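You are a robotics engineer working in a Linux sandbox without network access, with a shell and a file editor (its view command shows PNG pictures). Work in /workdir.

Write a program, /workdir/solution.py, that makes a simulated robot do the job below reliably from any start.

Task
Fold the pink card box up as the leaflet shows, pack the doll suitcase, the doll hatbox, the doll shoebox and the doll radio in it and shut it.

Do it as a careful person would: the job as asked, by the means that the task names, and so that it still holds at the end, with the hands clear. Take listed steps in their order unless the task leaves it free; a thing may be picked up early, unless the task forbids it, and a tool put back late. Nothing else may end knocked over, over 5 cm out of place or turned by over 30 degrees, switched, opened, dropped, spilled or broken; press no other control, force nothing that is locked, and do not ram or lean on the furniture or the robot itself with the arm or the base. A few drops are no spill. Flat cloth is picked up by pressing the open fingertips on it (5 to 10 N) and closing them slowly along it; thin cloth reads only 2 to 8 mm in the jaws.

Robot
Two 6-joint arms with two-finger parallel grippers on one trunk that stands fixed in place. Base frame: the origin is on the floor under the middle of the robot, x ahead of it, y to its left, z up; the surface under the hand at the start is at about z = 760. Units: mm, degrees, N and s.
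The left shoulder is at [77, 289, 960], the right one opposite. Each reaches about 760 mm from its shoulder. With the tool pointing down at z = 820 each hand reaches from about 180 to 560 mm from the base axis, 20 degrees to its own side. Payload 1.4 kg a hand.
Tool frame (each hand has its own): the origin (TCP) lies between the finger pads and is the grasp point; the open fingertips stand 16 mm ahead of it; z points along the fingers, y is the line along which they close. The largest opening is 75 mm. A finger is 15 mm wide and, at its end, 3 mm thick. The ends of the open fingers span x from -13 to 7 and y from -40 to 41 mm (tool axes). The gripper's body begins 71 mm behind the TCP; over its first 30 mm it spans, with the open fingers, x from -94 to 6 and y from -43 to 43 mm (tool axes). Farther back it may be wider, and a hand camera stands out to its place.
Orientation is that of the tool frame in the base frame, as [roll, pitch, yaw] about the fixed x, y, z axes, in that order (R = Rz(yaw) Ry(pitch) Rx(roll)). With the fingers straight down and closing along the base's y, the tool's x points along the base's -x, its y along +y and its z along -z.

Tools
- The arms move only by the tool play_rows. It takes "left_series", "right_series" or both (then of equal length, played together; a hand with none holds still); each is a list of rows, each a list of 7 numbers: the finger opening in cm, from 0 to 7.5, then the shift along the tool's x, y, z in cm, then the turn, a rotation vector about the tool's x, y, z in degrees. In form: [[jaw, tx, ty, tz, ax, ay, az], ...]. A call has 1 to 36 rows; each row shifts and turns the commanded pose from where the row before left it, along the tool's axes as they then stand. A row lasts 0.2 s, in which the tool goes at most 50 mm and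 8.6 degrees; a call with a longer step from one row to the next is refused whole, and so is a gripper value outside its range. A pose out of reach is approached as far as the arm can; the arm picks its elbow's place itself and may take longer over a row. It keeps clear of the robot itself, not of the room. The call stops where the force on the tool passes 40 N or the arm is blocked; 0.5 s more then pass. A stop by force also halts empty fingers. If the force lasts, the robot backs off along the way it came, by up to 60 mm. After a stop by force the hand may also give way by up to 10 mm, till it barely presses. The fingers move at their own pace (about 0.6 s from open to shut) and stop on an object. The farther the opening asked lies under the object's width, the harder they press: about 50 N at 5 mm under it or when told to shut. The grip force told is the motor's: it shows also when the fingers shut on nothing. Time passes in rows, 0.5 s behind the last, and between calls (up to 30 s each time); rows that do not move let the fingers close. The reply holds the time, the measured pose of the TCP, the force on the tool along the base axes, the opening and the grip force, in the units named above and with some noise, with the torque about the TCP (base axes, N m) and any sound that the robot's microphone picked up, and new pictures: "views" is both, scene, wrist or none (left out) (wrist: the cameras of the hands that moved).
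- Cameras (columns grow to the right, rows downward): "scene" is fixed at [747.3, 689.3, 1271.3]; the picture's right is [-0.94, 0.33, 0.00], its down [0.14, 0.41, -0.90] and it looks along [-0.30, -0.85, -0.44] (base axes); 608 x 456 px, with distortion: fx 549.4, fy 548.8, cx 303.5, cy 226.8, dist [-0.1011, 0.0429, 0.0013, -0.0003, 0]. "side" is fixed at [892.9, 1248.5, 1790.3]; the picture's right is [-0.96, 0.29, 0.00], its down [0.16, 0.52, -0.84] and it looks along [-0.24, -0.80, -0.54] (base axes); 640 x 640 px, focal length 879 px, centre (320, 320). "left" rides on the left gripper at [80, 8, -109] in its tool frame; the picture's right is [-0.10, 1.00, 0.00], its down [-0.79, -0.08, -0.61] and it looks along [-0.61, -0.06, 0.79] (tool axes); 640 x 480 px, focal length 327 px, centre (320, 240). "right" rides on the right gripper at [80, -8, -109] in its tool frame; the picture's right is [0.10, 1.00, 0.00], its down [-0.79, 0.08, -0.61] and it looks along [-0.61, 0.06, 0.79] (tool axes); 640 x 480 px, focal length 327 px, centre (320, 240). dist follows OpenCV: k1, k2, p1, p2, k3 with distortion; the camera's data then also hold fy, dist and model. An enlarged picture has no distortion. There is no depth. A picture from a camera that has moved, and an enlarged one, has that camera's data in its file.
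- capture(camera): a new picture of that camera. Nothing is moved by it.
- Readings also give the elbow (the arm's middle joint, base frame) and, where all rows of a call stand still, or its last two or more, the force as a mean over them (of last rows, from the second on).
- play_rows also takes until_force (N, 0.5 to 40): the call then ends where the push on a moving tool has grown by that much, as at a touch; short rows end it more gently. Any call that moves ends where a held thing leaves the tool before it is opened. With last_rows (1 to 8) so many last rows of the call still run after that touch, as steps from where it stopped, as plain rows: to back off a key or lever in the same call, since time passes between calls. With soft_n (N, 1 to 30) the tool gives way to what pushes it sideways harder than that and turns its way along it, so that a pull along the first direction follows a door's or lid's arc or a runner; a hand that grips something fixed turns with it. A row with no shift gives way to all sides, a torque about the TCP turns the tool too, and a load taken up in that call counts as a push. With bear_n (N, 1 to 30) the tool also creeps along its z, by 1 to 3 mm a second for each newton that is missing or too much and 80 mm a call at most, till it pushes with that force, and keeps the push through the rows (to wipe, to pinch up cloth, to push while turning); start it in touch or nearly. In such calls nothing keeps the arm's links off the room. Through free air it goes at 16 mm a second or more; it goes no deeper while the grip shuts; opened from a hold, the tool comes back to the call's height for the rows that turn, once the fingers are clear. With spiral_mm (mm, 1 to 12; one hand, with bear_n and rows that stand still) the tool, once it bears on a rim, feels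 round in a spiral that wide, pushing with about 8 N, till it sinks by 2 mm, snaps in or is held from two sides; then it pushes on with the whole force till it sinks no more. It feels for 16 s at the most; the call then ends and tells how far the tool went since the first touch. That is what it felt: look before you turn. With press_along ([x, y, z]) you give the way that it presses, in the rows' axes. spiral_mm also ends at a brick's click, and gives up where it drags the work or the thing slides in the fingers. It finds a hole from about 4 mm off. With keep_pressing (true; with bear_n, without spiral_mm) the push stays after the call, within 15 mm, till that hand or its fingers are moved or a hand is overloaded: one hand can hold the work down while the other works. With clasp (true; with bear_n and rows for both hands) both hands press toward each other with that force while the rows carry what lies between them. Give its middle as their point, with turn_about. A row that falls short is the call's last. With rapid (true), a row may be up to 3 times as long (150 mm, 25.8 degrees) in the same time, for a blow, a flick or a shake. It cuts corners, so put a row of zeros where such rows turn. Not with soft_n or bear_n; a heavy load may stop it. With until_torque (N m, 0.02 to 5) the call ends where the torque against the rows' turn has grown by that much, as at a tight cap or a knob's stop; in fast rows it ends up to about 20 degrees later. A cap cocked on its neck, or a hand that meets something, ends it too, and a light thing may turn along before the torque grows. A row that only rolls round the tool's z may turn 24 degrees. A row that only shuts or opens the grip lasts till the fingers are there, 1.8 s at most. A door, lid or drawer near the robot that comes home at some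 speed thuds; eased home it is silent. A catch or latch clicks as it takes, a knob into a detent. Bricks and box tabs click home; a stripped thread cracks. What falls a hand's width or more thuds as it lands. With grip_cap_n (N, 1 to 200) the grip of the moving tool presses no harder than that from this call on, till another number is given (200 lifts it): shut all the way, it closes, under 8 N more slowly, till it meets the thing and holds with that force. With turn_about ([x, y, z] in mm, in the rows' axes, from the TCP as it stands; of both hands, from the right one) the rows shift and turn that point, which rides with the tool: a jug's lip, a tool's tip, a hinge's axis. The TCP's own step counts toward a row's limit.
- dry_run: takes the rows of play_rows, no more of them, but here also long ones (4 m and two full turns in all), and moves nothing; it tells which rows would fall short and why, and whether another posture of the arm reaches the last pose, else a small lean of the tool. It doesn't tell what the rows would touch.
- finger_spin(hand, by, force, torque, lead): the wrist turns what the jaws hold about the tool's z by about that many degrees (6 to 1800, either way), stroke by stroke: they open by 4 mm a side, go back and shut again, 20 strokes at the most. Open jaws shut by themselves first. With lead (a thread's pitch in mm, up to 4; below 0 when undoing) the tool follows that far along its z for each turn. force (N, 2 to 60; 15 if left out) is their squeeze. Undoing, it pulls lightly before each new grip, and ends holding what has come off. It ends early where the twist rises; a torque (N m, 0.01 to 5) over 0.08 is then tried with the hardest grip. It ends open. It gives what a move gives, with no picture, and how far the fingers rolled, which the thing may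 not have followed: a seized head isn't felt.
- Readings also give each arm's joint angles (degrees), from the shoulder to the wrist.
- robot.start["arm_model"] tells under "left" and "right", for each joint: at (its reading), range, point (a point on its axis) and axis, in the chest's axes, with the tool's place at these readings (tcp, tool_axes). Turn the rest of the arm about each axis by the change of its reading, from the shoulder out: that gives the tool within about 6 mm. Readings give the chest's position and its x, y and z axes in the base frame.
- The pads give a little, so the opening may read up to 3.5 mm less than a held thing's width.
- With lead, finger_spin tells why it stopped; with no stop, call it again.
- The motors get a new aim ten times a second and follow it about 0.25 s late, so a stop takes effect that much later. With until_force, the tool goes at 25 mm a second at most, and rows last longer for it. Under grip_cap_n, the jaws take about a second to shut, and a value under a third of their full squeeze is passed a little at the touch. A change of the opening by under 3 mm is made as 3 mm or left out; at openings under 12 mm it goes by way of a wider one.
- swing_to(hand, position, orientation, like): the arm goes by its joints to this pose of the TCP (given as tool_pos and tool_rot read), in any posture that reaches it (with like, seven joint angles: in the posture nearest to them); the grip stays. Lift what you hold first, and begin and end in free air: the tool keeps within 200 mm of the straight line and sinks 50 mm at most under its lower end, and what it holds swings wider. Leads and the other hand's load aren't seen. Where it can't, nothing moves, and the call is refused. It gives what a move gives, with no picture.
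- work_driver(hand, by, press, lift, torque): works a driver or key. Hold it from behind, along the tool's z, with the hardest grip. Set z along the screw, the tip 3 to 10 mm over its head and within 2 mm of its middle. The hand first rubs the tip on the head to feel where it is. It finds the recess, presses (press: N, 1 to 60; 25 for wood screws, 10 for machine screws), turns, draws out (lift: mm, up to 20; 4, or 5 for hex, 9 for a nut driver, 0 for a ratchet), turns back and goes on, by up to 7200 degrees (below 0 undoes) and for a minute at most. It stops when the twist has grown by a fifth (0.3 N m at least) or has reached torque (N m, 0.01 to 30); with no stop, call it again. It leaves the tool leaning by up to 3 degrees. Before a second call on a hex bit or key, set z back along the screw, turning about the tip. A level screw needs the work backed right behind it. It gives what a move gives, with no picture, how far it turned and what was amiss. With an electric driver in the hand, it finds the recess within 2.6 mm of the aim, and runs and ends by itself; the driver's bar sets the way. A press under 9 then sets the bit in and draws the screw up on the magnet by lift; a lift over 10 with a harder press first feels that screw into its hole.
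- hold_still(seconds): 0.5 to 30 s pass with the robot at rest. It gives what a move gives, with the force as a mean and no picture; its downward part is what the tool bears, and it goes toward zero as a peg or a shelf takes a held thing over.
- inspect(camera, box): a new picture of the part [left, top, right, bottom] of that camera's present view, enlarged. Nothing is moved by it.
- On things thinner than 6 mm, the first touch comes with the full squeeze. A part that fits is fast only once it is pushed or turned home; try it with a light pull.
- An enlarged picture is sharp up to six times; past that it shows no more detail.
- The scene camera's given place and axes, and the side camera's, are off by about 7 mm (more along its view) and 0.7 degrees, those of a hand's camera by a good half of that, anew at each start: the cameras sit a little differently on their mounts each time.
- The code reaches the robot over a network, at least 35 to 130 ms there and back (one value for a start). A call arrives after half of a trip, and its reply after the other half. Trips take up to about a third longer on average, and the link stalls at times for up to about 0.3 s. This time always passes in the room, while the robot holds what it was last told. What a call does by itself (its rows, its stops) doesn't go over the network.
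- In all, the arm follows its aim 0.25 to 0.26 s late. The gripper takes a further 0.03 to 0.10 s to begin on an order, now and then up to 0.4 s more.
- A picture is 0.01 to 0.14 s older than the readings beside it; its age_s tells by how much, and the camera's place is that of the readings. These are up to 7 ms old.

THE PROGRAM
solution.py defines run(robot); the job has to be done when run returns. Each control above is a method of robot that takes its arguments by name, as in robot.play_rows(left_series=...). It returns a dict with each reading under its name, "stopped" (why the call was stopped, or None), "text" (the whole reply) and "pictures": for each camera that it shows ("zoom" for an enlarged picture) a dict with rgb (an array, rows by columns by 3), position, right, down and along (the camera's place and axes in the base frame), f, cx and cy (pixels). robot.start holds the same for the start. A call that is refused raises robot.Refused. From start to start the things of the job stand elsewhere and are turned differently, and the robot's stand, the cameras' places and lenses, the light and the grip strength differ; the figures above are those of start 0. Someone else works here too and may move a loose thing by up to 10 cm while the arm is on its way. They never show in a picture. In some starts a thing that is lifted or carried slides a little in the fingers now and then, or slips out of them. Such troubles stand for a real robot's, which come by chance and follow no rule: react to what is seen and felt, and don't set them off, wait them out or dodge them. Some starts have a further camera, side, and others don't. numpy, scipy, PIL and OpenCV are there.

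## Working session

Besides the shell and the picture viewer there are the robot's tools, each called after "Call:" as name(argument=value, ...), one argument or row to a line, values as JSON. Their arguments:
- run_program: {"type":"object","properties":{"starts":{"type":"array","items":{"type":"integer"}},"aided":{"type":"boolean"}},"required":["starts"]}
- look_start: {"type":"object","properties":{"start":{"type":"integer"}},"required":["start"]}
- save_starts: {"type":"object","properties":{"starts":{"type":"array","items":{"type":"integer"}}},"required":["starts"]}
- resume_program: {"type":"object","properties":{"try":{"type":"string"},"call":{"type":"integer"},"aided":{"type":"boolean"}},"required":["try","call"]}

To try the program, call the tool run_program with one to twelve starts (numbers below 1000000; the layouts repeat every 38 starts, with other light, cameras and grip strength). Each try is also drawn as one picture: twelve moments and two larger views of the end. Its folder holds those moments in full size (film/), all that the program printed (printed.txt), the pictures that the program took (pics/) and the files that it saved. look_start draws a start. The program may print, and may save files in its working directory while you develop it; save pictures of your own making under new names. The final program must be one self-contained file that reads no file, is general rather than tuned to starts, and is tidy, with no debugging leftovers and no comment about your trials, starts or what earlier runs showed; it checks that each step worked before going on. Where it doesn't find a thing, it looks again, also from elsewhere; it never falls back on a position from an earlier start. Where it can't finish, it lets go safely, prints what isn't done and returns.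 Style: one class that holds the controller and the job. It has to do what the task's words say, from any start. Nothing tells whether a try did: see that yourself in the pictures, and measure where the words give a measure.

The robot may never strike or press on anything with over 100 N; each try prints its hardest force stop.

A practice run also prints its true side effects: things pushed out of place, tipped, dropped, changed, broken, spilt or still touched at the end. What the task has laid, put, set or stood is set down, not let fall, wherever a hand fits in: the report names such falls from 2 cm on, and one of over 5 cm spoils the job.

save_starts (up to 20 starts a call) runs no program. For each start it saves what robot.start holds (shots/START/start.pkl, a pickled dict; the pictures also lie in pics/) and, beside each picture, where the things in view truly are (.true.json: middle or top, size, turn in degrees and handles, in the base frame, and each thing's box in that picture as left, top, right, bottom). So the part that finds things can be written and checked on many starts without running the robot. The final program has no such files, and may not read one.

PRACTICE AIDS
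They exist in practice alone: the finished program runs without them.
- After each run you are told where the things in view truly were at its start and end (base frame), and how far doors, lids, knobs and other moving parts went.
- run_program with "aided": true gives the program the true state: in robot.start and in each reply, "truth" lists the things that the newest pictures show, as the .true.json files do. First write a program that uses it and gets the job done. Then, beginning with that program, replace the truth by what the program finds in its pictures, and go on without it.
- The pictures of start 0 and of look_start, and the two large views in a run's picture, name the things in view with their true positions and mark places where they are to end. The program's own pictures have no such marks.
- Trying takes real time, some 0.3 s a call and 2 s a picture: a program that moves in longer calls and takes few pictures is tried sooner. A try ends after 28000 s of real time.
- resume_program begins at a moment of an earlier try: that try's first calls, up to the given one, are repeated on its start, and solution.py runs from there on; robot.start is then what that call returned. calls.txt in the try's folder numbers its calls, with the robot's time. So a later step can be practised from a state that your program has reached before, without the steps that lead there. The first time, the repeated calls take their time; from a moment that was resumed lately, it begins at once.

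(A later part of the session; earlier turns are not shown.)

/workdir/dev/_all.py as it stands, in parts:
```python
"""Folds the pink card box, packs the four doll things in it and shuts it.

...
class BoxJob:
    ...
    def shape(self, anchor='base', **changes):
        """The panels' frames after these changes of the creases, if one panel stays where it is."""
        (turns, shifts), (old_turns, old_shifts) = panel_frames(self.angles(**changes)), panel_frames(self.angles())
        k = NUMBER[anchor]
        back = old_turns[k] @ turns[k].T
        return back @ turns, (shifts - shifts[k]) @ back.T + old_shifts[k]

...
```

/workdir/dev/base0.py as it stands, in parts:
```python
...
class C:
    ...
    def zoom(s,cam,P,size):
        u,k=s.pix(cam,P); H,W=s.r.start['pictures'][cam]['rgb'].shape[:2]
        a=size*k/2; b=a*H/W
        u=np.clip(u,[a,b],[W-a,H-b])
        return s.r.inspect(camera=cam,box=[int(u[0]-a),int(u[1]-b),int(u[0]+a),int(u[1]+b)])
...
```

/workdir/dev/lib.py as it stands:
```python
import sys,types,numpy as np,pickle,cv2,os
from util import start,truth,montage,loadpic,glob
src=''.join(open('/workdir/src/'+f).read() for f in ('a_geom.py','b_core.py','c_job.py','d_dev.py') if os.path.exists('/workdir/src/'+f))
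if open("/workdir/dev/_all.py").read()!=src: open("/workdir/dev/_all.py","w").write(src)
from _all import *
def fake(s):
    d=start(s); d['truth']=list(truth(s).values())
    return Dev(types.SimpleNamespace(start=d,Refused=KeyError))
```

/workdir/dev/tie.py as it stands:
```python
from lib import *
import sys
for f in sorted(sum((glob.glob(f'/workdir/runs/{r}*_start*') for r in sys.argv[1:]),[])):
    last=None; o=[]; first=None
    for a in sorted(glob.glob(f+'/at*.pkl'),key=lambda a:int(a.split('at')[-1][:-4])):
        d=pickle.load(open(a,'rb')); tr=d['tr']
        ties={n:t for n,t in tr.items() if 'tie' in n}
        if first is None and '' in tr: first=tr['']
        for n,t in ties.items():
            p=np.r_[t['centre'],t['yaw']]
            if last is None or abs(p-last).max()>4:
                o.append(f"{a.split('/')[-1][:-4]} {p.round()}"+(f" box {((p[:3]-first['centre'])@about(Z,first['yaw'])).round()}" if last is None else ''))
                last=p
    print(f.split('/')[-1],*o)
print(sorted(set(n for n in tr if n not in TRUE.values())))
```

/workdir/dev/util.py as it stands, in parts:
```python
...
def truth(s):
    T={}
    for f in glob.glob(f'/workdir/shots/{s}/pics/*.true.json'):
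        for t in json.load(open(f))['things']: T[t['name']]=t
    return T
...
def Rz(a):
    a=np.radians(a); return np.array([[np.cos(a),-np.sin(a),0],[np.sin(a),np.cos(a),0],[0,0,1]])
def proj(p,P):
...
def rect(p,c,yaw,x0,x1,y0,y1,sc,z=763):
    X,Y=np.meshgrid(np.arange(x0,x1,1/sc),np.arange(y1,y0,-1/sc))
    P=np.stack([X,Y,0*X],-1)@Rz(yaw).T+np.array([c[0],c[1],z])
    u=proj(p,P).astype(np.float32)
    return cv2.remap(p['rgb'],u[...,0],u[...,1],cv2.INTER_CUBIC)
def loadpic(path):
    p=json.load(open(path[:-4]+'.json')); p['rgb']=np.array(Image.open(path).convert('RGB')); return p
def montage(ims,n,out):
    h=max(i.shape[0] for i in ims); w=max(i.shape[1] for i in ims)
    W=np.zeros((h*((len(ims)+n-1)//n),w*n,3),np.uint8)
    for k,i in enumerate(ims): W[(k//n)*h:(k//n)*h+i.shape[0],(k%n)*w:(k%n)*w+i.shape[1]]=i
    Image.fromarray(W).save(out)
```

```bash
cd /workdir; cat dev/util.py; ls shots | tr '\n' ' '
```

```text
import json,glob,pickle,numpy as np,cv2
from PIL import Image
def truth(s):
    T={}
    for f in glob.glob(f'/workdir/shots/{s}/pics/*.true.json'):
        for t in json.load(open(f))['things']: T[t['name']]=t
    return T
def start(s): return pickle.load(open(f'/workdir/shots/{s}/start.pkl','rb'))
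def Rz(a):
    a=np.radians(a); return np.array([[np.cos(a),-np.sin(a),0],[np.sin(a),np.cos(a),0],[0,0,1]])
def proj(p,P):
    R=np.array([p['right'],p['down'],p['along']],float)
    q=(np.asarray(P,float)-np.array(p['position']))@R.T
    x=q[...,0]/q[...,2]; y=q[...,1]/q[...,2]
    if 'dist' in p:
        k1,k2,p1,p2,k3=p['dist']; r2=x*x+y*y; g=1+k1*r2+k2*r2*r2+k3*r2**3
        x,y=x*g+2*p1*x*y+p2*(r2+2*x*x), y*g+p1*(r2+2*y*y)+2*p2*x*y
    u=np.stack([p['f']*x+p['cx'],p.get('fy',p['f'])*y+p['cy']],-1)
    u[q[...,2]<=0]=-1e4
    return u
def rect(p,c,yaw,x0,x1,y0,y1,sc,z=763):
    X,Y=np.meshgrid(np.arange(x0,x1,1/sc),np.arange(y1,y0,-1/sc))
    P=np.stack([X,Y,0*X],-1)@Rz(yaw).T+np.array([c[0],c[1],z])
    u=proj(p,P).astype(np.float32)
    return cv2.remap(p['rgb'],u[...,0],u[...,1],cv2.INTER_CUBIC)
def loadpic(path):
    p=json.load(open(path[:-4]+'.json')); p['rgb']=np.array(Image.open(path).convert('RGB')); return p
def montage(ims,n,out):
    h=max(i.shape[0] for i in ims); w=max(i.shape[1] for i in ims)
    W=np.zeros((h*((len(ims)+n-1)//n),w*n,3),np.uint8)
    for k,i in enumerate(ims): W[(k//n)*h:(k//n)*h+i.shape[0],(k%n)*w:(k%n)*w+i.shape[1]]=i
    Image.fromarray(W).save(out)
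0 1 10 11 12 13 14 15 16 17 18 19 2 20 21 22 23 24 25 26 27 28 29 3 30 31 32 33 34 35 36 37 4 413 5 6 7 8 9 
```

```bash
cd /workdir/dev; cat > tie2.py <<'E'
from util import *
for s in list(range(38))+[413]:
    T=truth(s)
    b=T.get('pink card box')
    for n,t in T.items():
        if 'tie' in n:
            d=(np.array(t['centre'])-b['centre'])@Rz(b['yaw'])
            print(s,n,np.round(t['centre']),t.get('size'),round(t['yaw']),'box',np.round(b['centre'][:2]),round(b['yaw']),'rel',d.round(), round((t['yaw']-b['yaw'])%180))
T=truth(413)
t=[t for n,t in T.items() if 'tie' in n][0]; print(t)
ims=[]
for f in sorted(glob.glob('/workdir/runs/094_start413/pics/*zoom.png'),key=lambda f:int(f.split('/')[-1].split('_')[0])):
    k=int(f.split('/')[-1].split('_')[0])
    if k>162: break
    p=loadpic(f); u=proj(p,t['centre']); h,w=p['rgb'].shape[:2]
    if 0<u[0]<w and 0<u[1]<h:
        im=rect(p,t['centre'],0,-80,80,-80,80,2.5).copy(); cv2.putText(im,str(k),(5,20),0,.7,(0,0,255),2); ims.append(im)
montage(ims,4,'/workdir/dev/tie413.png')
E
python tie2.py
```

```text
11 twist tie [ 474. -173.  764.] [48.0, 38.0, 8.0] -135 box [ 263. -173.] -161 rel [-200.   69.    3.] 26
17 twist tie [ 510. -138.  764.] [48.0, 38.0, 8.0] -135 box [ 260. -195.] -134 rel [-215.  140.    3.] 179Traceback (most recent call last):
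  File "/workdir/dev/tie2.py", line 10, in <module>
    t=[t for n,t in T.items() if 'tie' in n][0]; print(t)
      ~~~~~~~~~~~~~~~~~~~~~~~~~~~~~~~~~~~~~~^^^
IndexError: list index out of range
```

```bash
cd /workdir/dev; python - <<'E'
from util import *
import os
for s in (33,413):
    T=truth(s); print(s,{n:np.round(t['centre']).tolist() for n,t in T.items() if 'centre' in t and 'card box ' not in n})
print(glob.glob('/workdir/runs/*_start33'))
E
python tie.py 08 07 2>&1 | cut -c1-200 | awk 'NF>1' | tail -70
```

```text
33 {'pink card box': [340.0, -101.0, 761.0], 'doll suitcase': [494.0, 196.0, 773.0], 'doll hatbox': [475.0, 107.0, 773.0], 'doll shoebox': [577.0, 175.0, 773.0], 'doll radio': [554.0, 86.0, 772.0]}
413 {'pink card box': [340.0, -101.0, 761.0], 'doll suitcase': [494.0, 196.0, 773.0], 'doll hatbox': [475.0, 107.0, 773.0], 'doll shoebox': [577.0, 175.0, 773.0], 'doll radio': [554.0, 86.0, 772.0]}
['/workdir/runs/060_start33', '/workdir/runs/059_start33', '/workdir/runs/063_start33', '/workdir/runs/056_start33', '/workdir/runs/072_start33', '/workdir/runs/076_start33', '/workdir/runs/064_start33']
076_start5 at231 [608.  63. 764. -90.] box [-119.  286.    3.]
077_start0 at127 [ 616. -173.  764. -135.] box [-163.  126.    2.]
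077_start3 at094 [608. -37. 764. -90.] box [-172.   92.    3.] at336 [ 543.   46.  764. -159.] at495 [ 544.   52.  764. -153.]
077_start6 at096 [ 580. -138.  764. -135.] box [-253.  165.    3.]
077_start7 at098 [ 510. -138.  764. -135.] box [-196.   58.    3.] at182 [ 514. -128.  764. -128.] at272 [ 515. -129.  764. -121.] at394 [ 528. -122.  764. -149.] at578 [ 507.  -60.  764. -141.]
077_start8 at092 [ 545. -173.  764. -135.] box [-225.  163.    3.]
077_start9 at096 [ 580.  -67.  764. -135.] box [-220.  203.    3.] at182 [ 598.  -14.  764. -123.] at437 [ 598.    2.  764. -116.]
078_start12 at092 [ 651.  -67.  764. -135.] box [-234.  108.    3.]
078_start17 at096 [ 510. -138.  764. -135.] box [-215.  140.    3.]
078_start23 at088 [ 545. -103.  764. -135.] box [-191.  203.    3.]
078_start28 at096 [ 580. -138.  764. -135.] box [-198.   93.    3.]
078_start3 at094 [608. -37. 764. -90.] box [-172.   92.    3.]
078_start7 at098 [ 510. -138.  764. -135.] box [-196.   58.    3.]
078_start9 at094 [ 580.  -67.  764. -135.] box [-220.  203.    3.]
079_start0 at177 [ 616. -173.  764. -135.] box [-163.  126.    2.]
079_start12 at176 [ 651.  -67.  764. -135.] box [-234.  108.    3.] at565 [ 659.  -60.  764. -161.]
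079_start17 at162 [ 510. -138.  764. -135.] box [-215.  140.    3.]
079_start22 at173 [ 686. -103.  764. -135.] box [-202.  189.    3.]
079_start25 at167 [ 616.  -32.  764. -135.] box [-197.  129.    3.] at721 [ 682. -110.  764. -150.]
079_start28 at170 [ 580. -138.  764. -135.] box [-198.   93.    3.]
079_start3 at172 [608. -37. 764. -90.] box [-172.   92.    3.]
079_start35 at163 [ 580. -209.  764. -135.] box [-176.  104.    3.]
079_start4 at171 [ 651.  -67.  764. -135.] box [-265.   93.    3.]
079_start9 at193 [ 580.  -67.  764. -135.] box [-220.  203.    3.]
080_start39 at182 [ 545. -173.  764. -135.] box [-178.  114.    3.]
080_start40 at172 [ 580. -209.  764. -135.] box [-148.  194.    3.]
080_start42 at178 [ 651.  -67.  764. -135.] box [-265.   93.    3.]
080_start43 at173 [608.  63. 764. -90.] box [-119.  286.    3.]
080_start44 at270 [ 580. -138.  764. -135.] box [-254.  164.    3.]
080_start45 at162 [ 510. -138.  764. -135.] box [-195.   61.    3.]
080_start46 at167 [ 545. -173.  764. -135.] box [-225.  163.    3.]
080_start48 at173 [608.  63. 764. -90.] box [-247.  136.    3.]
080_start49 at161 [ 474. -173.  764. -135.] box [-200.   69.    3.]
080_start51 at164 [ 510. -138.  764. -135.] box [-144.  152.    3.]
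080_start63 at176 [ 616.  -32.  764. -135.] box [-197.  129.    3.]
080_start66 at170 [ 580. -138.  764. -135.] box [-198.   93.    3.]
081_start52 at166 [ 616. -103.  764. -135.] box [-203.  224.    3.]
081_start53 at173 [ 616. -103.  764. -135.] box [-193.  187.    3.]
081_start54 at171 [658.  13. 764. -90.] box [-258.  117.    3.]
081_start56 at166 [ 545. -173.  764. -135.] box [-201.  174.    3.]
081_start57 at173 [ 616. -173.  764. -135.] box [-176.  218.    3.]
081_start58 at178 [658.  13. 764. -90.] box [-239.   72.    3.]
081_start59 at175 [ 510. -209.  764. -135.] box [-196.   36.    3.]
081_start61 at171 [ 545. -103.  764. -135.] box [-191.  203.    3.]
081_start62 at163 [ 580. -209.  764. -135.] box [-179.  129.    3.]
081_start64 at159 [ 545. -103.  764. -135.] box [-214.  176.    3.] at247 [ 549. -100.  764. -144.]
081_start87 at170 [ 474. -173.  764. -135.] box [-199.   70.    3.] at367 [ 463. -180.  764. -134.] at510 [ 468. -183.  763. -134.] at537 [ 452. -201.  763. -140.] at587 [ 449. -213.  763. -143.] at64
083_start125 at174 [ 474. -173.  764. -135.] box [-199.   70.    3.] at278 [ 493. -148.  764. -160.] at306 [ 488. -166.  764. -152.] at332 [ 486. -200.  764. -152.] at388 [ 506. -173.  764. -154.] at4
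083_start60 at179 [ 686. -103.  764. -135.] box [-202.  189.    3.]
083_start65 at166 [608. -37. 764. -90.] box [-185.  112.    3.]
083_start67 at170 [608. -37. 764. -90.] box [-185.   82.    3.]
083_start68 at175 [ 651. -138.  764. -135.] box [-142.  152.    3.] at518 [ 652. -131.  764. -135.]
083_start69 at173 [ 616. -103.  764. -135.] box [-178.  198.    3.]
083_start70 at170 [ 616.  -32.  764. -135.] box [-171.  161.    3.]
083_start71 at173 [ 545. -103.  764. -135.] box [-194.   65.    3.] at837 [ 512.   -6.  764. -144.]
083_start72 at167 [ 616.  -32.  764. -135.] box [-190.  157.    3.]
083_start74 at175 [558.  13. 764. -90.] box [-178.  200.    3.]
083_start75 at170 [ 545. -103.  764. -135.] box [-185.  109.    3.]
089_start237 at170 [ 580.  -67.  764. -135.] box [-220.  203.    3.]
089_start239 at165 [ 474. -173.  764. -135.] box [-199.   70.    3.] at1263 [ 479. -176.  764. -136.]
089_start240 at174 [ 651.  -67.  764. -135.] box [-234.  108.    3.]
089_start243 at182 [ 616. -103.  764. -135.] box [-193.  187.    3.]
089_start244 at177 [658.  13. 764. -90.] box [-258.  117.    3.]
089_start247 at164 [ 616. -173.  764. -135.] box [-176.  218.    3.]
089_start248 at174 [658.  13. 764. -90.] box [-239.   72.    3.]
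089_start249 at169 [ 510. -209.  764. -135.] box [-196.   36.    3.]
089_start250 at200 [ 686. -103.  764. -135.] box [-202.  189.    3.]
089_start258 at167 [ 651. -138.  764. -135.] box [-142.  152.    3.]
089_start261 at168 [ 545. -103.  764. -135.] box [-194.   65.    3.]
['', 'card box leaflet', 'doll bed', 'doll hatbox', 'doll radio', 'doll shoebox', 'doll suitcase', 'inside', 'red dress doll', 'red dress doll head', 'red dress doll left arm', 'red dress doll left le
```

```bash
cd /workdir/dev; cat > tie2.py <<'E'
from util import *
c=np.array([545,-103,764.])
ims=[]
for f in sorted(glob.glob('/workdir/runs/094_start413/pics/*zoom.png'),key=lambda f:int(f.split('/')[-1].split('_')[0])):
    k=int(f.split('/')[-1].split('_')[0])
    if k>162: break
    p=loadpic(f); u=proj(p,c); h,w=p['rgb'].shape[:2]
    if 0<u[0]<w and 0<u[1]<h:
        im=rect(p,c,0,-80,80,-80,80,2).copy(); cv2.putText(im,str(k),(5,20),0,.7,(0,0,255),2); ims.append(im)
montage(ims,4,'/workdir/dev/tie413.png')
E
python tie2.py
```

```text
(no output)
```

View /workdir/dev/tie413.png

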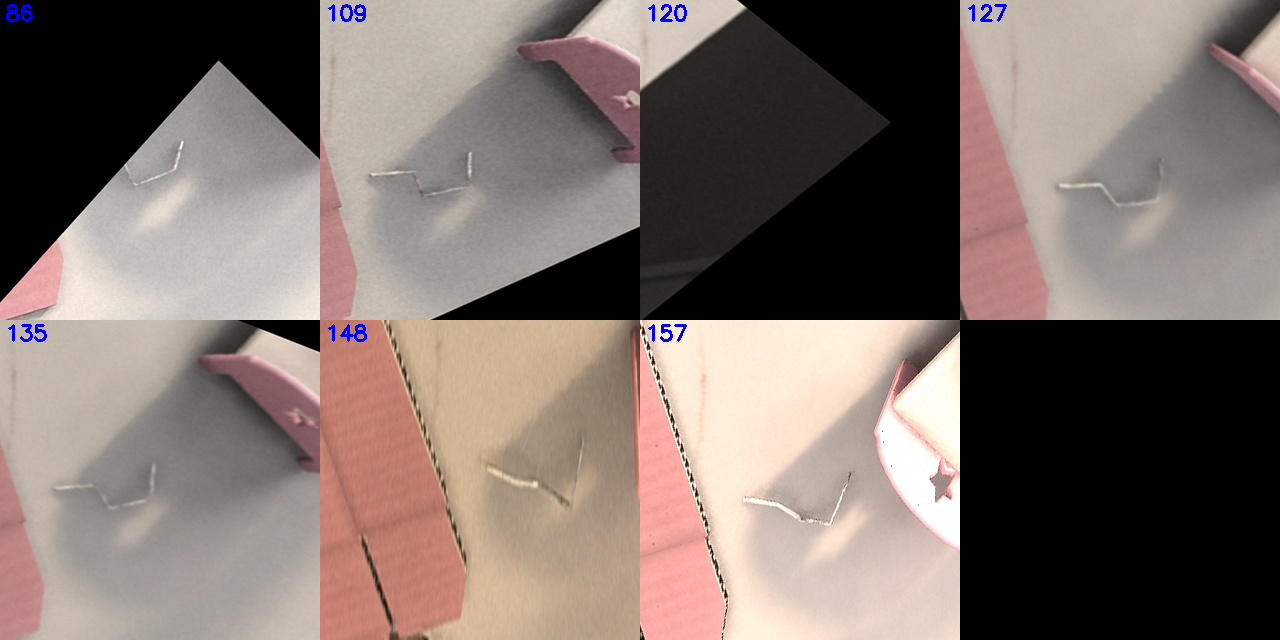

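```bash
cd /workdir/dev; cat > tie3.py <<'E'
from util import *
import sys
c=np.array([520,-103,764.])
ims=[]
fs=sorted(glob.glob('/workdir/runs/094_start413/pics/*.png'),key=lambda f:int(f.split('/')[-1].split('_')[0]))
for f in fs:
    k=int(f.split('/')[-1].split('_')[0])
    if k<=162 or 'zoom' not in f: continue
    p=loadpic(f)
    if p['position'][2]<1600: continue
    im=rect(p,c,0,-130,110,-120,120,1.05).copy(); cv2.putText(im,str(k),(5,20),0,.7,(0,0,255),2); ims.append(im)
print(len(ims))
montage(ims[:48],8,'/workdir/dev/tie413.png')
E
python tie3.py
```

```text
55
```

View /workdir/dev/tie413.png

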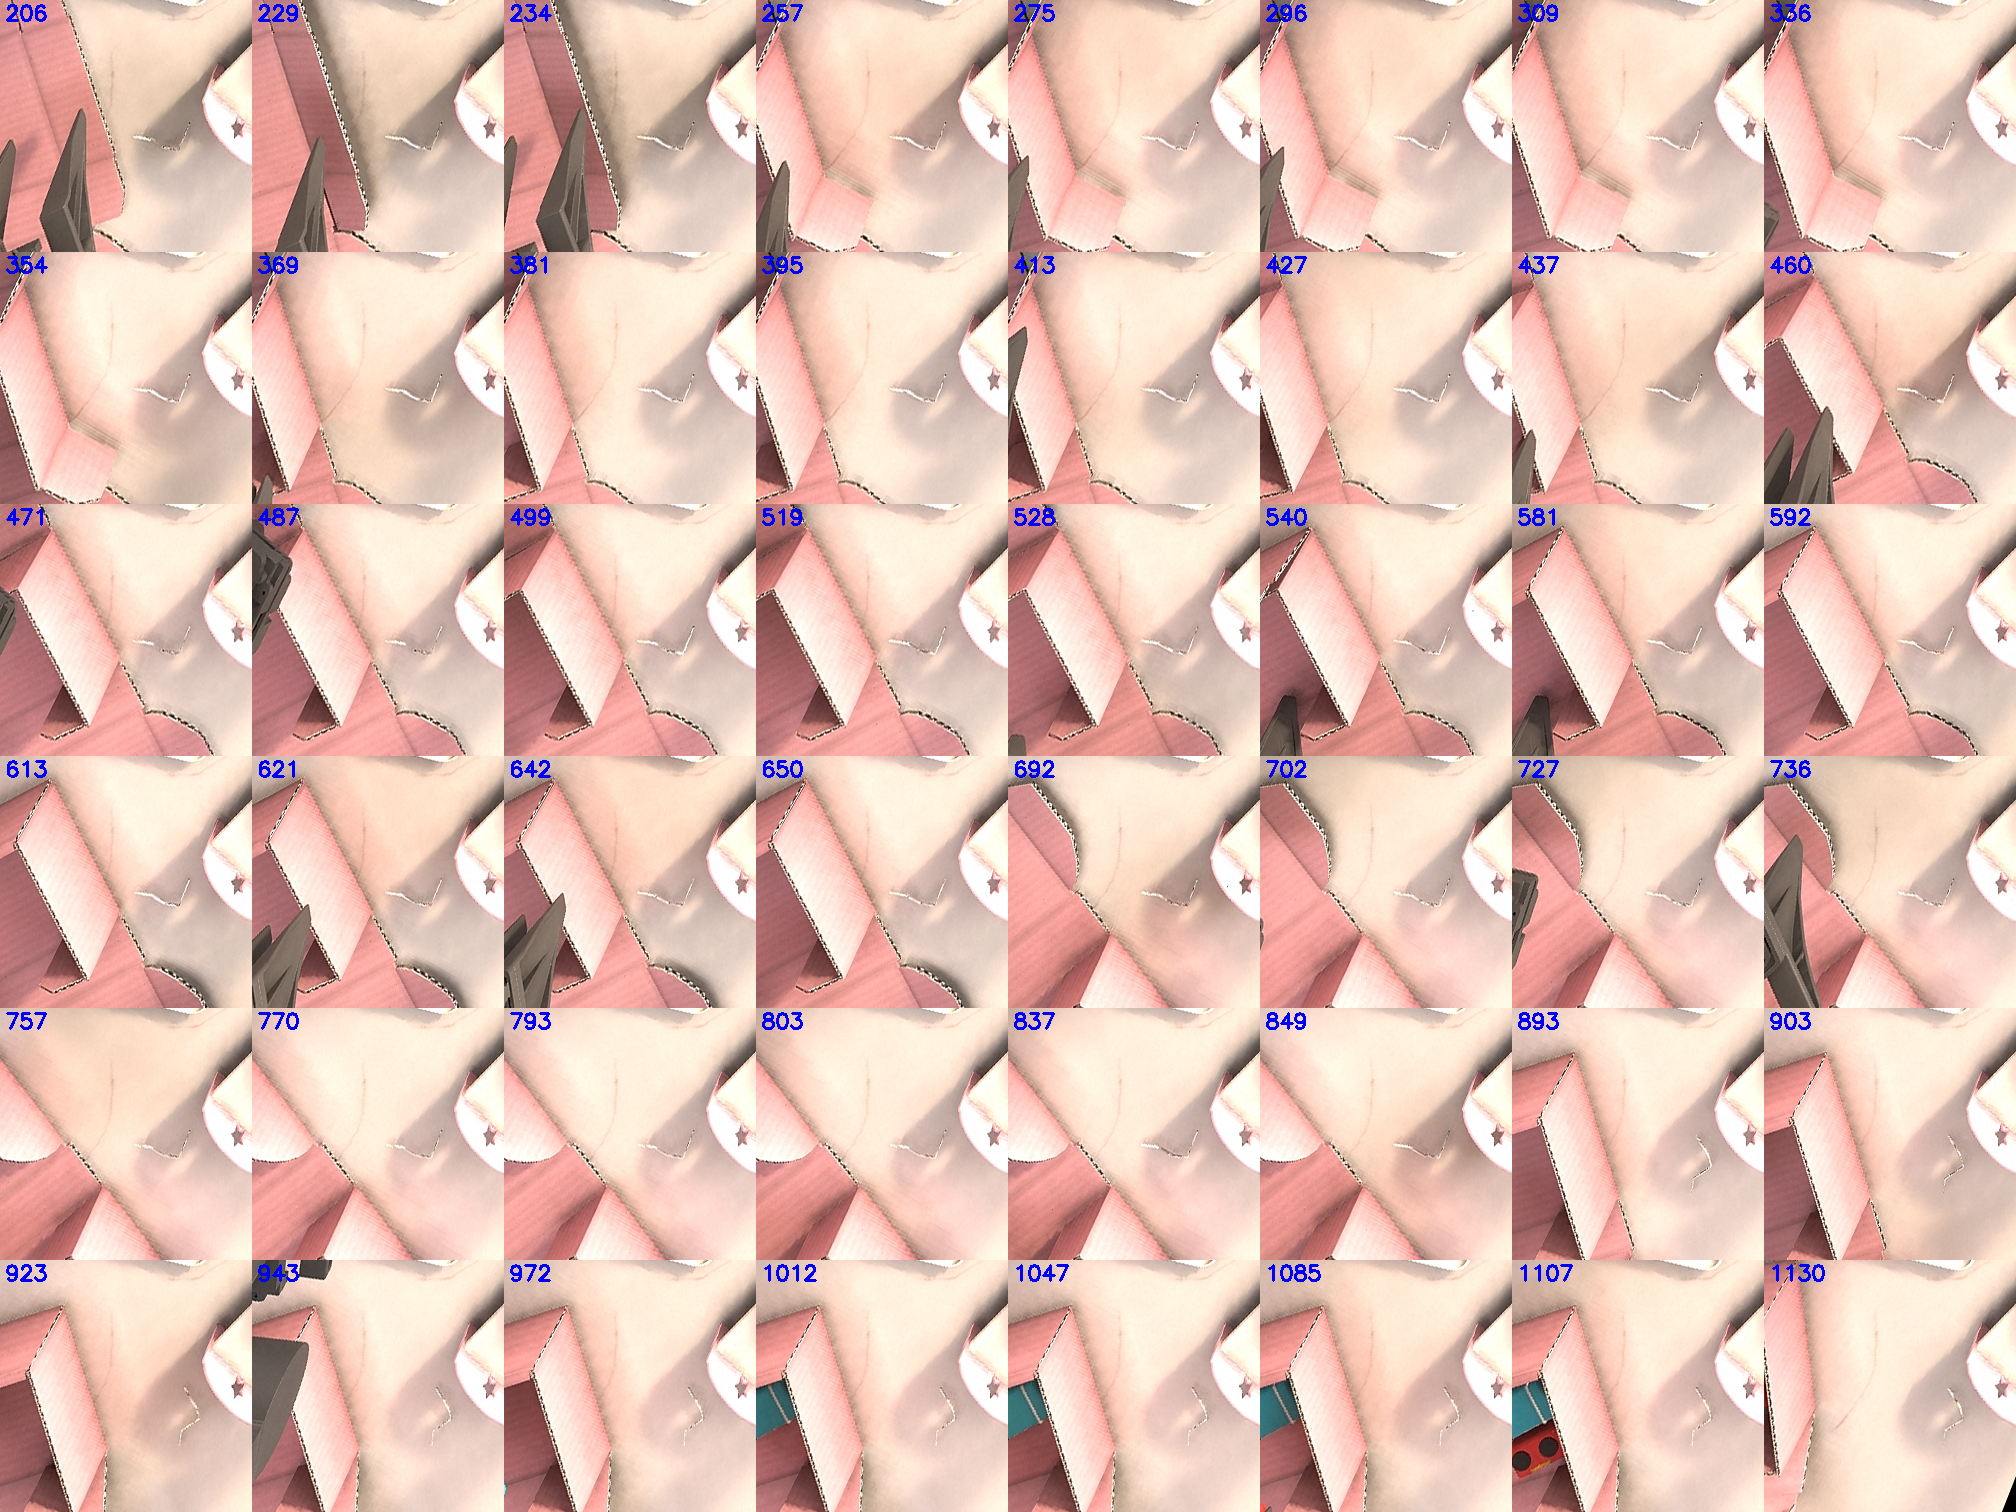

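```bash
cd /workdir; grep -n "def " solution.py | sed -n 100,220p; sed -n 840,885p runs/094_start413/calls.txt | tr '\n' ';'; ls runs/094_start413/pics | grep png | awk -F_ '$1>840 && $1<905' | tr '\n' ' '
```

```text
990:            def pixel(x):
998:    def measure(self, miss, free, spread):
1011:    def forget(self, which, spread):
1015:    def doubt(self, which, spread):
1020:    def card_gaps(self, centres, radii, frames, skip):
1034:    def item_gap(self, name, points):
1041:    def room_gaps(self, points):
1046:    def gaps(self, hand, q, opening, frames=None, skip=(), other=None):
1065:    def apart(self, hand, q, opening, other_q, other_opening):
1073:    def beam_gap(self, hand, q):
1079:    def clearance(self, hand, q, opening, **options):
1082:    def raised(self, hand, q, opening, other):
1090:    def way_between(self, hand, start, end, opening, margin, other, tries):
1092:        def free(a, b):
1119:    def rows(self, hand, goals, jaws, extra):
1134:    def play(self, hand, goals, jaws, extra=0., resumes=3):
1155:    def send(self, hand, rows, **options):
1164:    def heed_stop(self):
1171:    def stay(self, hand):
1176:    def clamp(self, hand, jaw, force=200):
1183:    def travel(self, hand, way, jaw):
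1200:    def aim_anew(self, hand):
1209:    def push(self, hand, q, force, tip=(0, 0, 15)):
1215:    def follow(self, hand, places, axes=None, jaws=None, forces=0., tip=(0, 0, 15), step=4):
1234:    def leans(self, most=60, count=6000):
1242:    def lookouts(self, hand, low, high, steep, count=60000):
1253:    def in_sight(axes, eyes, points):
1258:    def outlooks(self, count):
1277:    def survey(self, count):
1280:    def tiles(self, name):
1288:    def calibrate(self, hand, count=4):
1300:    def look_around(self):
1324:    def card_shown(self, picture):
1328:    def close_up(self, name):
1337:    def edge_view(self, picture):
1350:    def locate(self, views, panels):
1364:    def scan(self, views, names, inertia):
1394:    def update(self, pictures, names, others):
1411:    def idle_hands(self):
1415:    def snapshots(self):
1419:    def vantage(self, names, pictures):
1448:    def guess_lid(self, pictures):
1455:    def look(self, **expected):
1482:    def options(self, hand, move, count):
1518:    def pins(self, region):
1530:    def holds(self, move):
1540:    def card_clear(self, poses, move):
1546:    def choose(self, moves):
1549:        def helps(hand, k):
1554:        def sequels(hand, k):
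1579:    def side_by_side(self, hand, move, q, held_q, merit, least):
1594:    def arrange(self, moves):
1615:    def confirm(self, *names):
1622:    def bring(self, ends, margin=10):
1644:    def pin(self, hold, press):
1656:    def unpin(self):
1664:    def upright(self, across, lean, pitch=35, count=1500):
1673:    def edge_stroke(self, name, top, press=0, back=30):
1694:    def lift_edge(self, hand, move):
1709:    def squash(self, hand, move):
1721:    def fold_flat(self, moves, _):
1742:    def lead(self, hand, places, forces, tip, jaws=None, offset=0):
1754:    def grip(self, name, shapes, slant=55, opening=36, pivot=False, count=2500, **more):
1769:    def take(self, hand, move, force=200):
1773:    def let_go(self, hand, opening=36, way=45):
1778:    def ajar_moves(self, name, tries):
1793:    def tip(self, hand, move):
1800:    def set_ajar(self, moves, _):
1806:    def touching(self, name, spots, shapes, axes, side=0):
1820:    def ear_move(self, name):
1844:    def fold_ear(self, moves, _):
1853:    def steer(self, hand, move, keys):
1863:    def roll_move(self):
1899:    def roll_front(self, moves, _):
1913:    def seat_tabs(self, hand, seat):
1936:    def tab_move(self):
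1945:    def prods(axes, direction, least, best):
1955:    def back_moves(self, top=88):
1961:    def break_back(self, moves, _):
1970:    def on_panel(self, name, y, gap=0., **creases):
1975:    def lid_move(self):
2000:    def tuck_move(self, lid):
2016:    def stand(self, hand, move, key, force):
2022:    def step_on(self, hand, move):
2037:    def lid_seen(self):
2042:    def tuck_flap(self, hand, move):
2069:    def shut_lid(self, moves, _):
2095:    def leave_lid(self, hand):
2102:    def press_move(self):
2109:    def press_lid(self, moves, _):
2116:    def item_frame(self, name):
2121:    def put(self, name, foot, yaw):
2125:    def packed(self, name, slack=16):
2131:    def picks(self, name, count=4000):
2146:    def lays(self, name, feet, yaws, merit, touch, count=1500):
2160:    def rake_moves(self, name, count=30000):
2176:    def rake(self, moves):
2190:    def pack_moves(self, name, count=6000):
2204:    def spot(self, name, hand):
2216:    def seek(self, name):
2224:    def ferry(self, hand, end):
2226:        def length(way):
2237:    def carry(self, moves):
2242:        def pick():
2246:        def holding():
2249:        def set_down(places, axes):
2299:    def wall_grips(self, shapes):
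2303:    def within_reach(self, poses, moves, count=90):
2326:    def chances(self, poses, moves):
2328:        def chance(*moves, count=90):
2331:        def with_help(move):
2340:    def overlap(self, poses):
2345:    def ways(self, stride, tilt):
2370:    def make_room(self, groups):
2383:    def best_place(self, groups, poses, cost, stride, breadth):
2408:    def steps_in_reach(self, groups):
2419:    def can(self, step):
2426:    def way_back(cost, node):
2434:    def shift_box(self, pose):
2441:    def slide(self, poses, tilt):
2447:            def grips(count):
840 1132.1 s play_rows;841 1132.2 s inspect;842 1132.3 s inspect;843 1132.3 s capture;844 1132.4 s capture;845 1134.9 s dry_run;846 1142.7 s play_rows;847 1142.7 s dry_run;848 1144.5 s play_rows;849 1144.6 s dry_run;850 1150.4 s play_rows;851 1150.4 s inspect;852 1150.5 s inspect;853 1150.6 s capture;854 1150.6 s capture;855 1152.2 s dry_run;856 1154.2 s play_rows;857 1154.2 s dry_run;858 1155.2 s play_rows;859 1155.3 s dry_run;860 1157.0 s play_rows;861 1157.1 s dry_run;862 1159.1 s play_rows;863 1161.9 s play_rows;864 1161.9 s dry_run;865 1168.5 s play_rows;866 1168.6 s dry_run;867 1171.5 s play_rows;868 1173.3 s play_rows;869 1173.4 s dry_run;870 1175.2 s play_rows;871 1175.2 s inspect;872 1175.3 s inspect;873 1175.4 s capture;874 1179.6 s dry_run;875 1182.0 s play_rows;876 1182.2 s dry_run;877 1188.5 s play_rows;878 1188.6 s dry_run;879 1194.0 s play_rows;880 1194.0 s dry_run;881 1195.0 s play_rows;882 1195.1 s dry_run;883 1199.5 s play_rows;884 1199.5 s capture;885 1199.7 s dry_run;848_zoom.png 849_zoom.png 850_left.png 851_right.png 857_right.png 860_right.png 863_right.png 866_right.png 869_right.png 872_right.png 875_right.png 878_right.png 881_right.png 892_zoom.png 893_zoom.png 894_left.png 895_right.png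 902_zoom.png 903_zoom.png 904_left.png 
```

```bash
cd /workdir; sed -n 2295,2593p solution.py
```

```text
        self.spot(name, hand)

    # ------------------------------------------------------------ making room

    def wall_grips(self, shapes):
        """Moves in which a hand takes the box by a wall that stands, and goes with it through these shapes."""
        return [self.grip(name, shapes, 65) for name in ('sideL', 'sideR', 'front') if self.angle(name) > 70]

    def within_reach(self, poses, moves, count=90):
        """For each hand and pose of the box, roughly how many variants of these moves it can do."""
        found, turns = {hand: np.zeros(len(poses)) for hand in SIDE}, about(Z, poses[:, 2])
        for move in moves:
            keep, axes = self.random.permutation(len(move.merit))[:8 * count], np.broadcast_to(move.axes, move.places.shape + (3,))
            keys = np.unique(np.linspace(1, len(move.jaws) - 1, 4).round().astype(int))
            for k in keys:
                balls = hand_balls(round(move.jaws[k]))
                centres = move.places[keep, k, None] + balls[:, :3] @ np.swapaxes(axes[keep, k], 1, 2)
                gaps = self.card_gaps(centres, balls[:, 3] + LOOSE[:len(balls)], move.shapes[k], move.skip)
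                keep = keep[np.min([gap + 4.5 * (name in move.touch) for name, gap in gaps.items()], 0) > 1.5]
            places, axes = move.places[keep[:count]], axes[keep[:count]]
            for hand, part in product(getattr(move, 'hands', SIDE), np.array_split(np.arange(len(poses)), len(poses) // 500 + 1)):
                pose, number = part.repeat(len(places)), np.tile(np.arange(len(places)), len(part))
                for k in keys:
                    place, tool = apply(turns[pose], places[number, k]) + np.c_[poses[pose, :2], 0 * pose + TABLE], turns[pose] @ axes[number, k]
                    good = inverse(hand, place, tool)[1] > 9
                    for *centre, radius in BULK:
                        good[good] = self.field[cells(place[good] + tool[good] @ centre)] > radius
                    pose, number = pose[good], number[good]
                found[hand] += np.bincount(pose, np.exp(.25 * move.merit[keep[number]]), len(poses))
        return found

    def chances(self, poses, moves):
        """For each pose of the box, a rough chance that the arms can do one of these moves."""
        def chance(*moves, count=90):
            return {hand: found / (found + 1.5) for hand, found in self.within_reach(poses, moves, count).items()}

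        def with_help(move):
            helps = [chance(*self.holds(move), count=50)] + [chance(move.sequel) for _ in range(hasattr(move, 'sequel'))]
            both = [able * np.prod([other[OTHER[hand]] for other in helps], 0) for hand, able in chance(move).items()]
            return np.max(both, 0) * self.card_clear(poses, move)

        if not moves or hasattr(moves[0], 'anywhere'):
            return np.ones(len(poses))
        return np.max([with_help(move) for move in moves] if hasattr(moves[0], 'region') else list(chance(*moves).values()), 0)

    def overlap(self, poses):
        """For each pose of the box, how widely and deeply its lowest card reaches over the things around and their margins."""
        points, depths = card_points(self.shape()), inside(self.heights > 0)
        return at_poses(lambda places: depths[cells(places[..., :2])].sum(1), poses, points[points[:, 2] < 14]) / 40

    def ways(self, stride, tilt):
        """A lattice of poses of the box, with so many mm between them, and what it costs to slide it to each."""
        points, lifted = card_points(self.shape()), card_points(tilted(self.shape(), tilt))
        middle = (points.max(0) + points.min(0)) / 2 * [1, 1, 0]
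        steps = np.stack(np.meshgrid(*[np.arange(-16, 17) * stride] * 2, np.arange(0, 360, stride / 1.8), indexing='ij'), -1)
        poses = (self.x[BOX] + steps).reshape(-1, 3)
        poses[:, :2] += (about(Z, self.x[2]) @ middle - about(Z, poses[:, 2]) @ middle)[:, :2]
        origin = np.ravel_multi_index((16, 16, 0), steps.shape[:3])
        room, near = np.full(len(poses), -1.), np.arange(len(poses))
        hits = (self.room_gaps(in_room(self.x[None, BOX], lifted)) == 0).sum()
        for every in (23, 5, 1):
            near = near[at_poses(lambda places: (self.field[cells(places)] == 0).sum(1), poses[near], lifted[::every]) <= hits]
        room[near] = at_poses(lambda places: (gaps := self.room_gaps(places)).min(1) - (gaps == 0).sum(1), poses[near], lifted)
        near = near[room[near] >= -hits]
        feet = in_room(poses[near], np.c_[PANELS['base'][3] * .8, np.zeros(4)])
        room[near] = np.minimum(room[near], self.table[cells(feet[..., :2])].min(1))
        grips = sum(self.within_reach(poses[near], self.wall_grips([]), 40).values())
        toll = np.full(len(poses), np.inf)
        toll[near] = (np.maximum(22 - room[near], 0) / 5) ** 3 + 12 / (grips + .01) + self.overlap(poses[near])
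        toll, cost = toll.reshape(steps.shape[:3]), np.full(steps.shape[:3], np.inf)
        cost.flat[origin], strides = 0, np.linalg.norm(np.indices((3, 3, 3)) - 1, axis=0)
        for _ in range(45):
            cost = np.minimum(cost, ndimage.grey_erosion(cost, structure=-strides, mode='wrap') + toll)
        return poses, cost

    def make_room(self, groups):
        """Slides the box to a pose in which a step of the first group can be done, and as many later steps as may be.
        Tilted on its front edge, its lid clears low things. Where room is short, the margins around these are trimmed."""
        self.unpin()
        tilt = 7 * (self.angle('front') > 70)
        for stride, trim, breadth in ((18., 0, 3000), (18., 0, 12000), (9., 0, 12000), (8., 4, 12000), (5., 4, 12000), (5., 5, 12000), (10., 6, 12000)):
            self.field = distance_field(self.heights * ((self.heights > 12) | (inside(self.heights > 0) > CELL * trim)))
            poses, cost = self.ways(stride, tilt)
            node = self.best_place(groups, poses, cost, stride, breadth)
            if node is not None:
                return self.slide(poses[self.way_back(cost, node)], tilt)
        raise Trouble('the box has no place where the arms reach it')

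    def best_place(self, groups, poses, cost, stride, breadth):
        """The pose of a lattice in which the most steps can be done in a row, if there is one."""
        near = np.nonzero((cost.ravel() < 900) & (cost.ravel() > 0))[0]
        room = at_poses(lambda places: np.minimum(self.room_gaps(places), self.table[cells(places[..., :2])] + 15).min(1),
                        poses[near], card_points(self.shape()))
        merit = np.minimum(room, 30) / 15 - cost.flat[near] / 60 - self.overlap(poses[near])
        chance, job = np.minimum(room / 8, 1), self.supposing()
        for group in groups:
            keep = np.argsort(-merit - 6 * chance)[:breadth if group is groups[0] else 1200]
            near, merit, chance = near[keep], merit[keep], chance[keep]
            if chance.max(initial=0) < .05:
                break
            for rank, row in enumerate(-np.sort([-job.chances(poses[near], step.moves(job)) for step in group], 0)):
                chance = chance * row
                merit = merit + chance + (np.log(chance + 1e-9) if group is groups[0] and rank == 0 else 0)
            job = job.supposing(**{name: angle for step in group for name, angle in step.after.items()})
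        best = 0, None
        for count in range(min(round(200 / stride), len(near))):
            node = near[merit.argmax()]
            best = max(best, (self.supposing(poses[node]).steps_in_reach(groups), node), key=lambda pair: pair[0])
            if best[0] >= (1 if count > 8 else sum(map(len, groups)) if (chance > .3).any() else len(groups[0])):
                break
            merit -= 3 * np.exp(-(((poses[near] - poses[node]) / stride / [2.2, 2.2, .8]) ** 2).sum(1))
        return best[1]

    def steps_in_reach(self, groups):
        """How many steps can be done in a row where the box stands."""
        job, count = self, 0
        for group in groups:
            able = [job.can(step) for step in group]
            count += sum(able)
            if not all(able):
                break
            job = job.supposing(**{name: angle for step in group for name, angle in step.after.items()})
        return count

    def can(self, step):
        try:
            return bool(self.choose(step.moves(self)))
        except OutOfReach:
            return False

    @staticmethod
    def way_back(cost, node):
        """The lattice's poses on the cheapest way to one of them."""
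        way, moves = [node], np.indices((3, 3, 3)).reshape(3, -1) - 1
        while cost.flat[way[0]] > 0:
            around = np.ravel_multi_index(np.array(np.unravel_index(way[0], cost.shape))[:, None] + moves, cost.shape, mode='wrap')
            way.insert(0, around[np.where(around == way[0], np.inf, cost.flat[around] + np.linalg.norm(moves, axis=0)).argmin()])
        return way[1:]

    def shift_box(self, pose):
        """Takes it that the box has come to a pose, with the items in it."""
        frames = {name: self.item_frame(name) for name in self.items if self.packed(name)}
        self.x[BOX] = pose
        for name, (axes, foot) in frames.items():
            self.put(name, foot, atan2(axes[1, 0], axes[0, 0]))

    def slide(self, poses, tilt):
        """Slides the box through poses on the table, as far as one grip goes at a time. In a tight corner the hand may use up its margins."""
        while len(poses):
            (axes, origin), frames = self.box_frame(), self.shape()
            steps = [(np.eye(3), 0 * Z)] + [(axes.T @ new, (place - origin) @ axes) for new, place in map(self.box_frame, poses)]

            def grips(count):
                shapes = [(step, tilted(frames, tilt)) for step in steps[:count + 1]] + [(steps[count], frames)]
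                return self.wall_grips([(swing @ turns, shifts @ swing.T + shift) for (swing, shift), (turns, shifts) in shapes])

            reached = [np.cumprod(self.joints(hand, move.places[:500], move.axes[:500])[1] > 9, 1).sum(1) - 3
                       for move in grips(len(poses)) for hand in SIDE]
            for touch, count in product(((), (*NAMES, 'room')), range(np.clip(np.sort(np.ravel(reached))[-15], 1, len(poses)), 0, -1)):
                with suppress(OutOfReach):
                    hand, move = self.arrange([varied(move, touch=touch) for move in grips(min(count, 3) if touch else count)])
                    break
            else:
                raise Trouble('no hand can slide the box on')
            count = self.haul(hand, move, steps, tilt)
            self.shift_box([self.x[BOX], *poses][count])
            self.let_go(hand)
            self.doubt(BOX, [8, 8, 3])
            self.look()
            if not count:
                raise Moved('the box has slipped in the fingers')
            poses = poses[count:]

    def haul(self, hand, move, steps, tilt):
        """Takes the box by a wall and goes some steps with it. It is set down early where the hand's pictures show that
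        it has slipped, as its lid may then drag. Gives the number of steps that it went."""
        self.follow(hand, move.places[1], move.axes[1], step=7)
        lag = self.lead(hand, move.places[1:2], [0 * Z], TIP).clip(-6, 12)
        self.clamp(hand, 0)
        view = self.view(self.shoot(hand))
        for keys in np.split(np.arange(2, len(move.places) - 1), range(1, len(move.places) - 3, 3)):
            self.follow(hand, move.places[keys] + lag, move.axes[keys], step=8)
            before, view.image = view.image, self.shoot(hand)['image']
            if tilt and likeness(before, view.image, view.free & (view.card > 0)) < .7:
                break
        lag = self.lead(hand, move.places[keys[-1:]], [0 * Z], TIP, offset=lag)
        swing, shift = steps[keys[-1] - 2]
        self.follow(hand, swing @ move.places[1] + shift + lag * [1, 1, .5], swing @ move.axes[1])
        return keys[-1] - 2

    # ------------------------------------------------------------ the job

    def steps(self):
        """The job, in groups of steps. The steps of a group may be taken in any order, unless one needs another."""
        def task(name, done, moves, action, needs=None, **after):
            return SimpleNamespace(name=name, done=done, moves=moves, action=action, needs=needs, after=after, tries=0, passed=False)

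        def fold(name, least, rest, moves, action, title='', **more):
            def done():
                slack = 3 if name.startswith('wing') and not title and self.angle('back') < 12 else least / 4
                step.passed = self.angle(name) >= least - slack * step.passed
                return step.passed or any(map(self.packed, self.items))

            step = task(name + title, done, lambda job: moves(job, step.tries), action, name + ' ajar' if not title else None, **{name: rest}, **more)
            return step

        def ajar(name):
            return fold(name, 4.5, 10, lambda job, tries: job.ajar_moves(name, tries), self.set_ajar, ' ajar')

        def pack(name):
            def done():
                neat = self.packed(name, 5) and name not in self.fallen
                step.passed = self.packed(name) and (neat or step.passed or step.tries > 5 or not self.pack_moves(name))
                return step.passed

            step = task(name, done, lambda job: job.pack_moves(name),
                        lambda moves, _: (self.rake if moves and hasattr(moves[0], 'way') else self.carry)(moves))
            return step

        sides = [fold(name, 76, 90, lambda job, _, name=name: [job.edge_stroke(name, 176, 32)], self.fold_flat) for name in ('sideL', 'sideR')]
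        ears = [fold(name, 78, 90, lambda job, _, name=name: [job.ear_move(name)], self.fold_ear) for name in ('rearL', 'rearR', 'earL', 'earR')]
        roll = task('front wall', lambda: self.clicks > 1 and self.angle('front') > 75, lambda job: [job.tab_move() if job.angle('front') > 80 else job.roll_move()],
                    self.roll_front, 'front ajar', front=90, top=81, inner=99)
        wings = [fold(name, 86, 95, lambda job, _, name=name: [job.edge_stroke(name, 176, 15, 8)], self.fold_flat) for name in ('wingL', 'wingR')]
        flap = fold('flap', 42, 55, lambda job, tries: [job.edge_stroke('flap', min(108 + 8 * tries, 156))], self.fold_flat)
        back = task('back wall', lambda: self.angle('back') > (12 if self.angle('lid') < 42 else 73), lambda job: job.back_moves(),
                    self.break_back, back=28, lid=2)
        lid = task('lid', lambda: self.angle('back') + self.angle('lid') > 175,
                   lambda job: [job.press_move() if job.angle('back') + job.angle('lid') > 165 else job.lid_move()],
                   lambda moves, tries: (self.shut_lid if hasattr(moves[0], 'sequel') else self.press_lid)(moves, tries), back=90, lid=90)
        return [sides + [ajar('sideL'), ajar('sideR')], ears, [ajar('front'), roll],
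                wings + [flap, ajar('wingL'), ajar('wingR'), ajar('flap')], [back], [pack(name) for name in ITEMS], [lid]]

    def advance(self, groups):
        """Takes a step of the first group, or moves the box so that one can be taken."""
        for step in 3 * sorted(groups[0], key=lambda step: step.tries):
            if step.tries == 12:
                raise GivenUp(f'the {step.name} did not come right')
            with suppress(OutOfReach):
                self.unsure = list(step.after)
                step.action(step.moves(self), step.tries)
                step.tries += 1
                if step.done():
                    self.failed = {hand: [] for hand in SIDE}
                return
        self.unsure = []
        self.make_room(groups)

    def withdraw(self):
        """Lets go and lifts the hands off the work."""
        hold, self.hold = self.hold, None
        for hand in sorted(SIDE, key=lambda hand: bool(hold) and hand == hold.hand):
            if self.tool(hand)[0][2] < 90 or self.clearance(hand, self.reading(hand), self.opening(hand), skip=('arm',)) < 3:
                with suppress(Stopped):
                    self.follow(hand, self.stay(hand))
                    place, axes = self.tool(hand)
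                    if self.opening(hand) > 2:
                        self.clamp(hand, min(self.opening(hand) + 18, 75))
                    self.follow(hand, [place + 12 * (Z - axes[:, 2]), place + 60 * Z - 25 * axes[:, 2]], step=7)

    def work(self):
        """Takes the steps until all are done. One that has come undone is taken again. A call that the robot refuses,
        or a search that is left with no candidates, counts as a trouble too."""
        def to_do():
            left = [[step for step in group if not step.done()] for group in groups]
            names = [step.name for group in left for step in group]
            return [part for group in left for later in (False, True) if (part := [step for step in group if (step.needs in names) == later])]

        groups, troubles, upset, setbacks = [], 0, False, (Trouble, self.robot.Refused, ValueError, IndexError)
        try:
            self.look_around()
            groups = self.steps()
            for _ in range(120):
                try:
                    if upset:
                        self.withdraw()
                        self.look(**{name: self.angle(name) for name in self.unsure})
                        upset = False
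                    if not to_do():
                        break
                    self.advance(to_do())
                except setbacks as trouble:
                    print(trouble)
                    troubles, upset = troubles + (.3 if isinstance(trouble, Moved) else 1), True
                    if troubles > 16:
                        raise GivenUp('too much goes wrong') from trouble
        except (GivenUp, *setbacks) as trouble:
            print(trouble)
            with suppress(*setbacks):
                self.withdraw()
        with suppress(*setbacks):
            self.unpin()
            self.bring({hand: (PARK, 75) for hand in SIDE})
        left = [step.name for group in to_do() for step in group] if groups else ['everything']
        print('not done: ' + ', '.join(left) if left else 'the box is folded, packed and shut')


def run(robot):
    BoxJob(robot).work()
```

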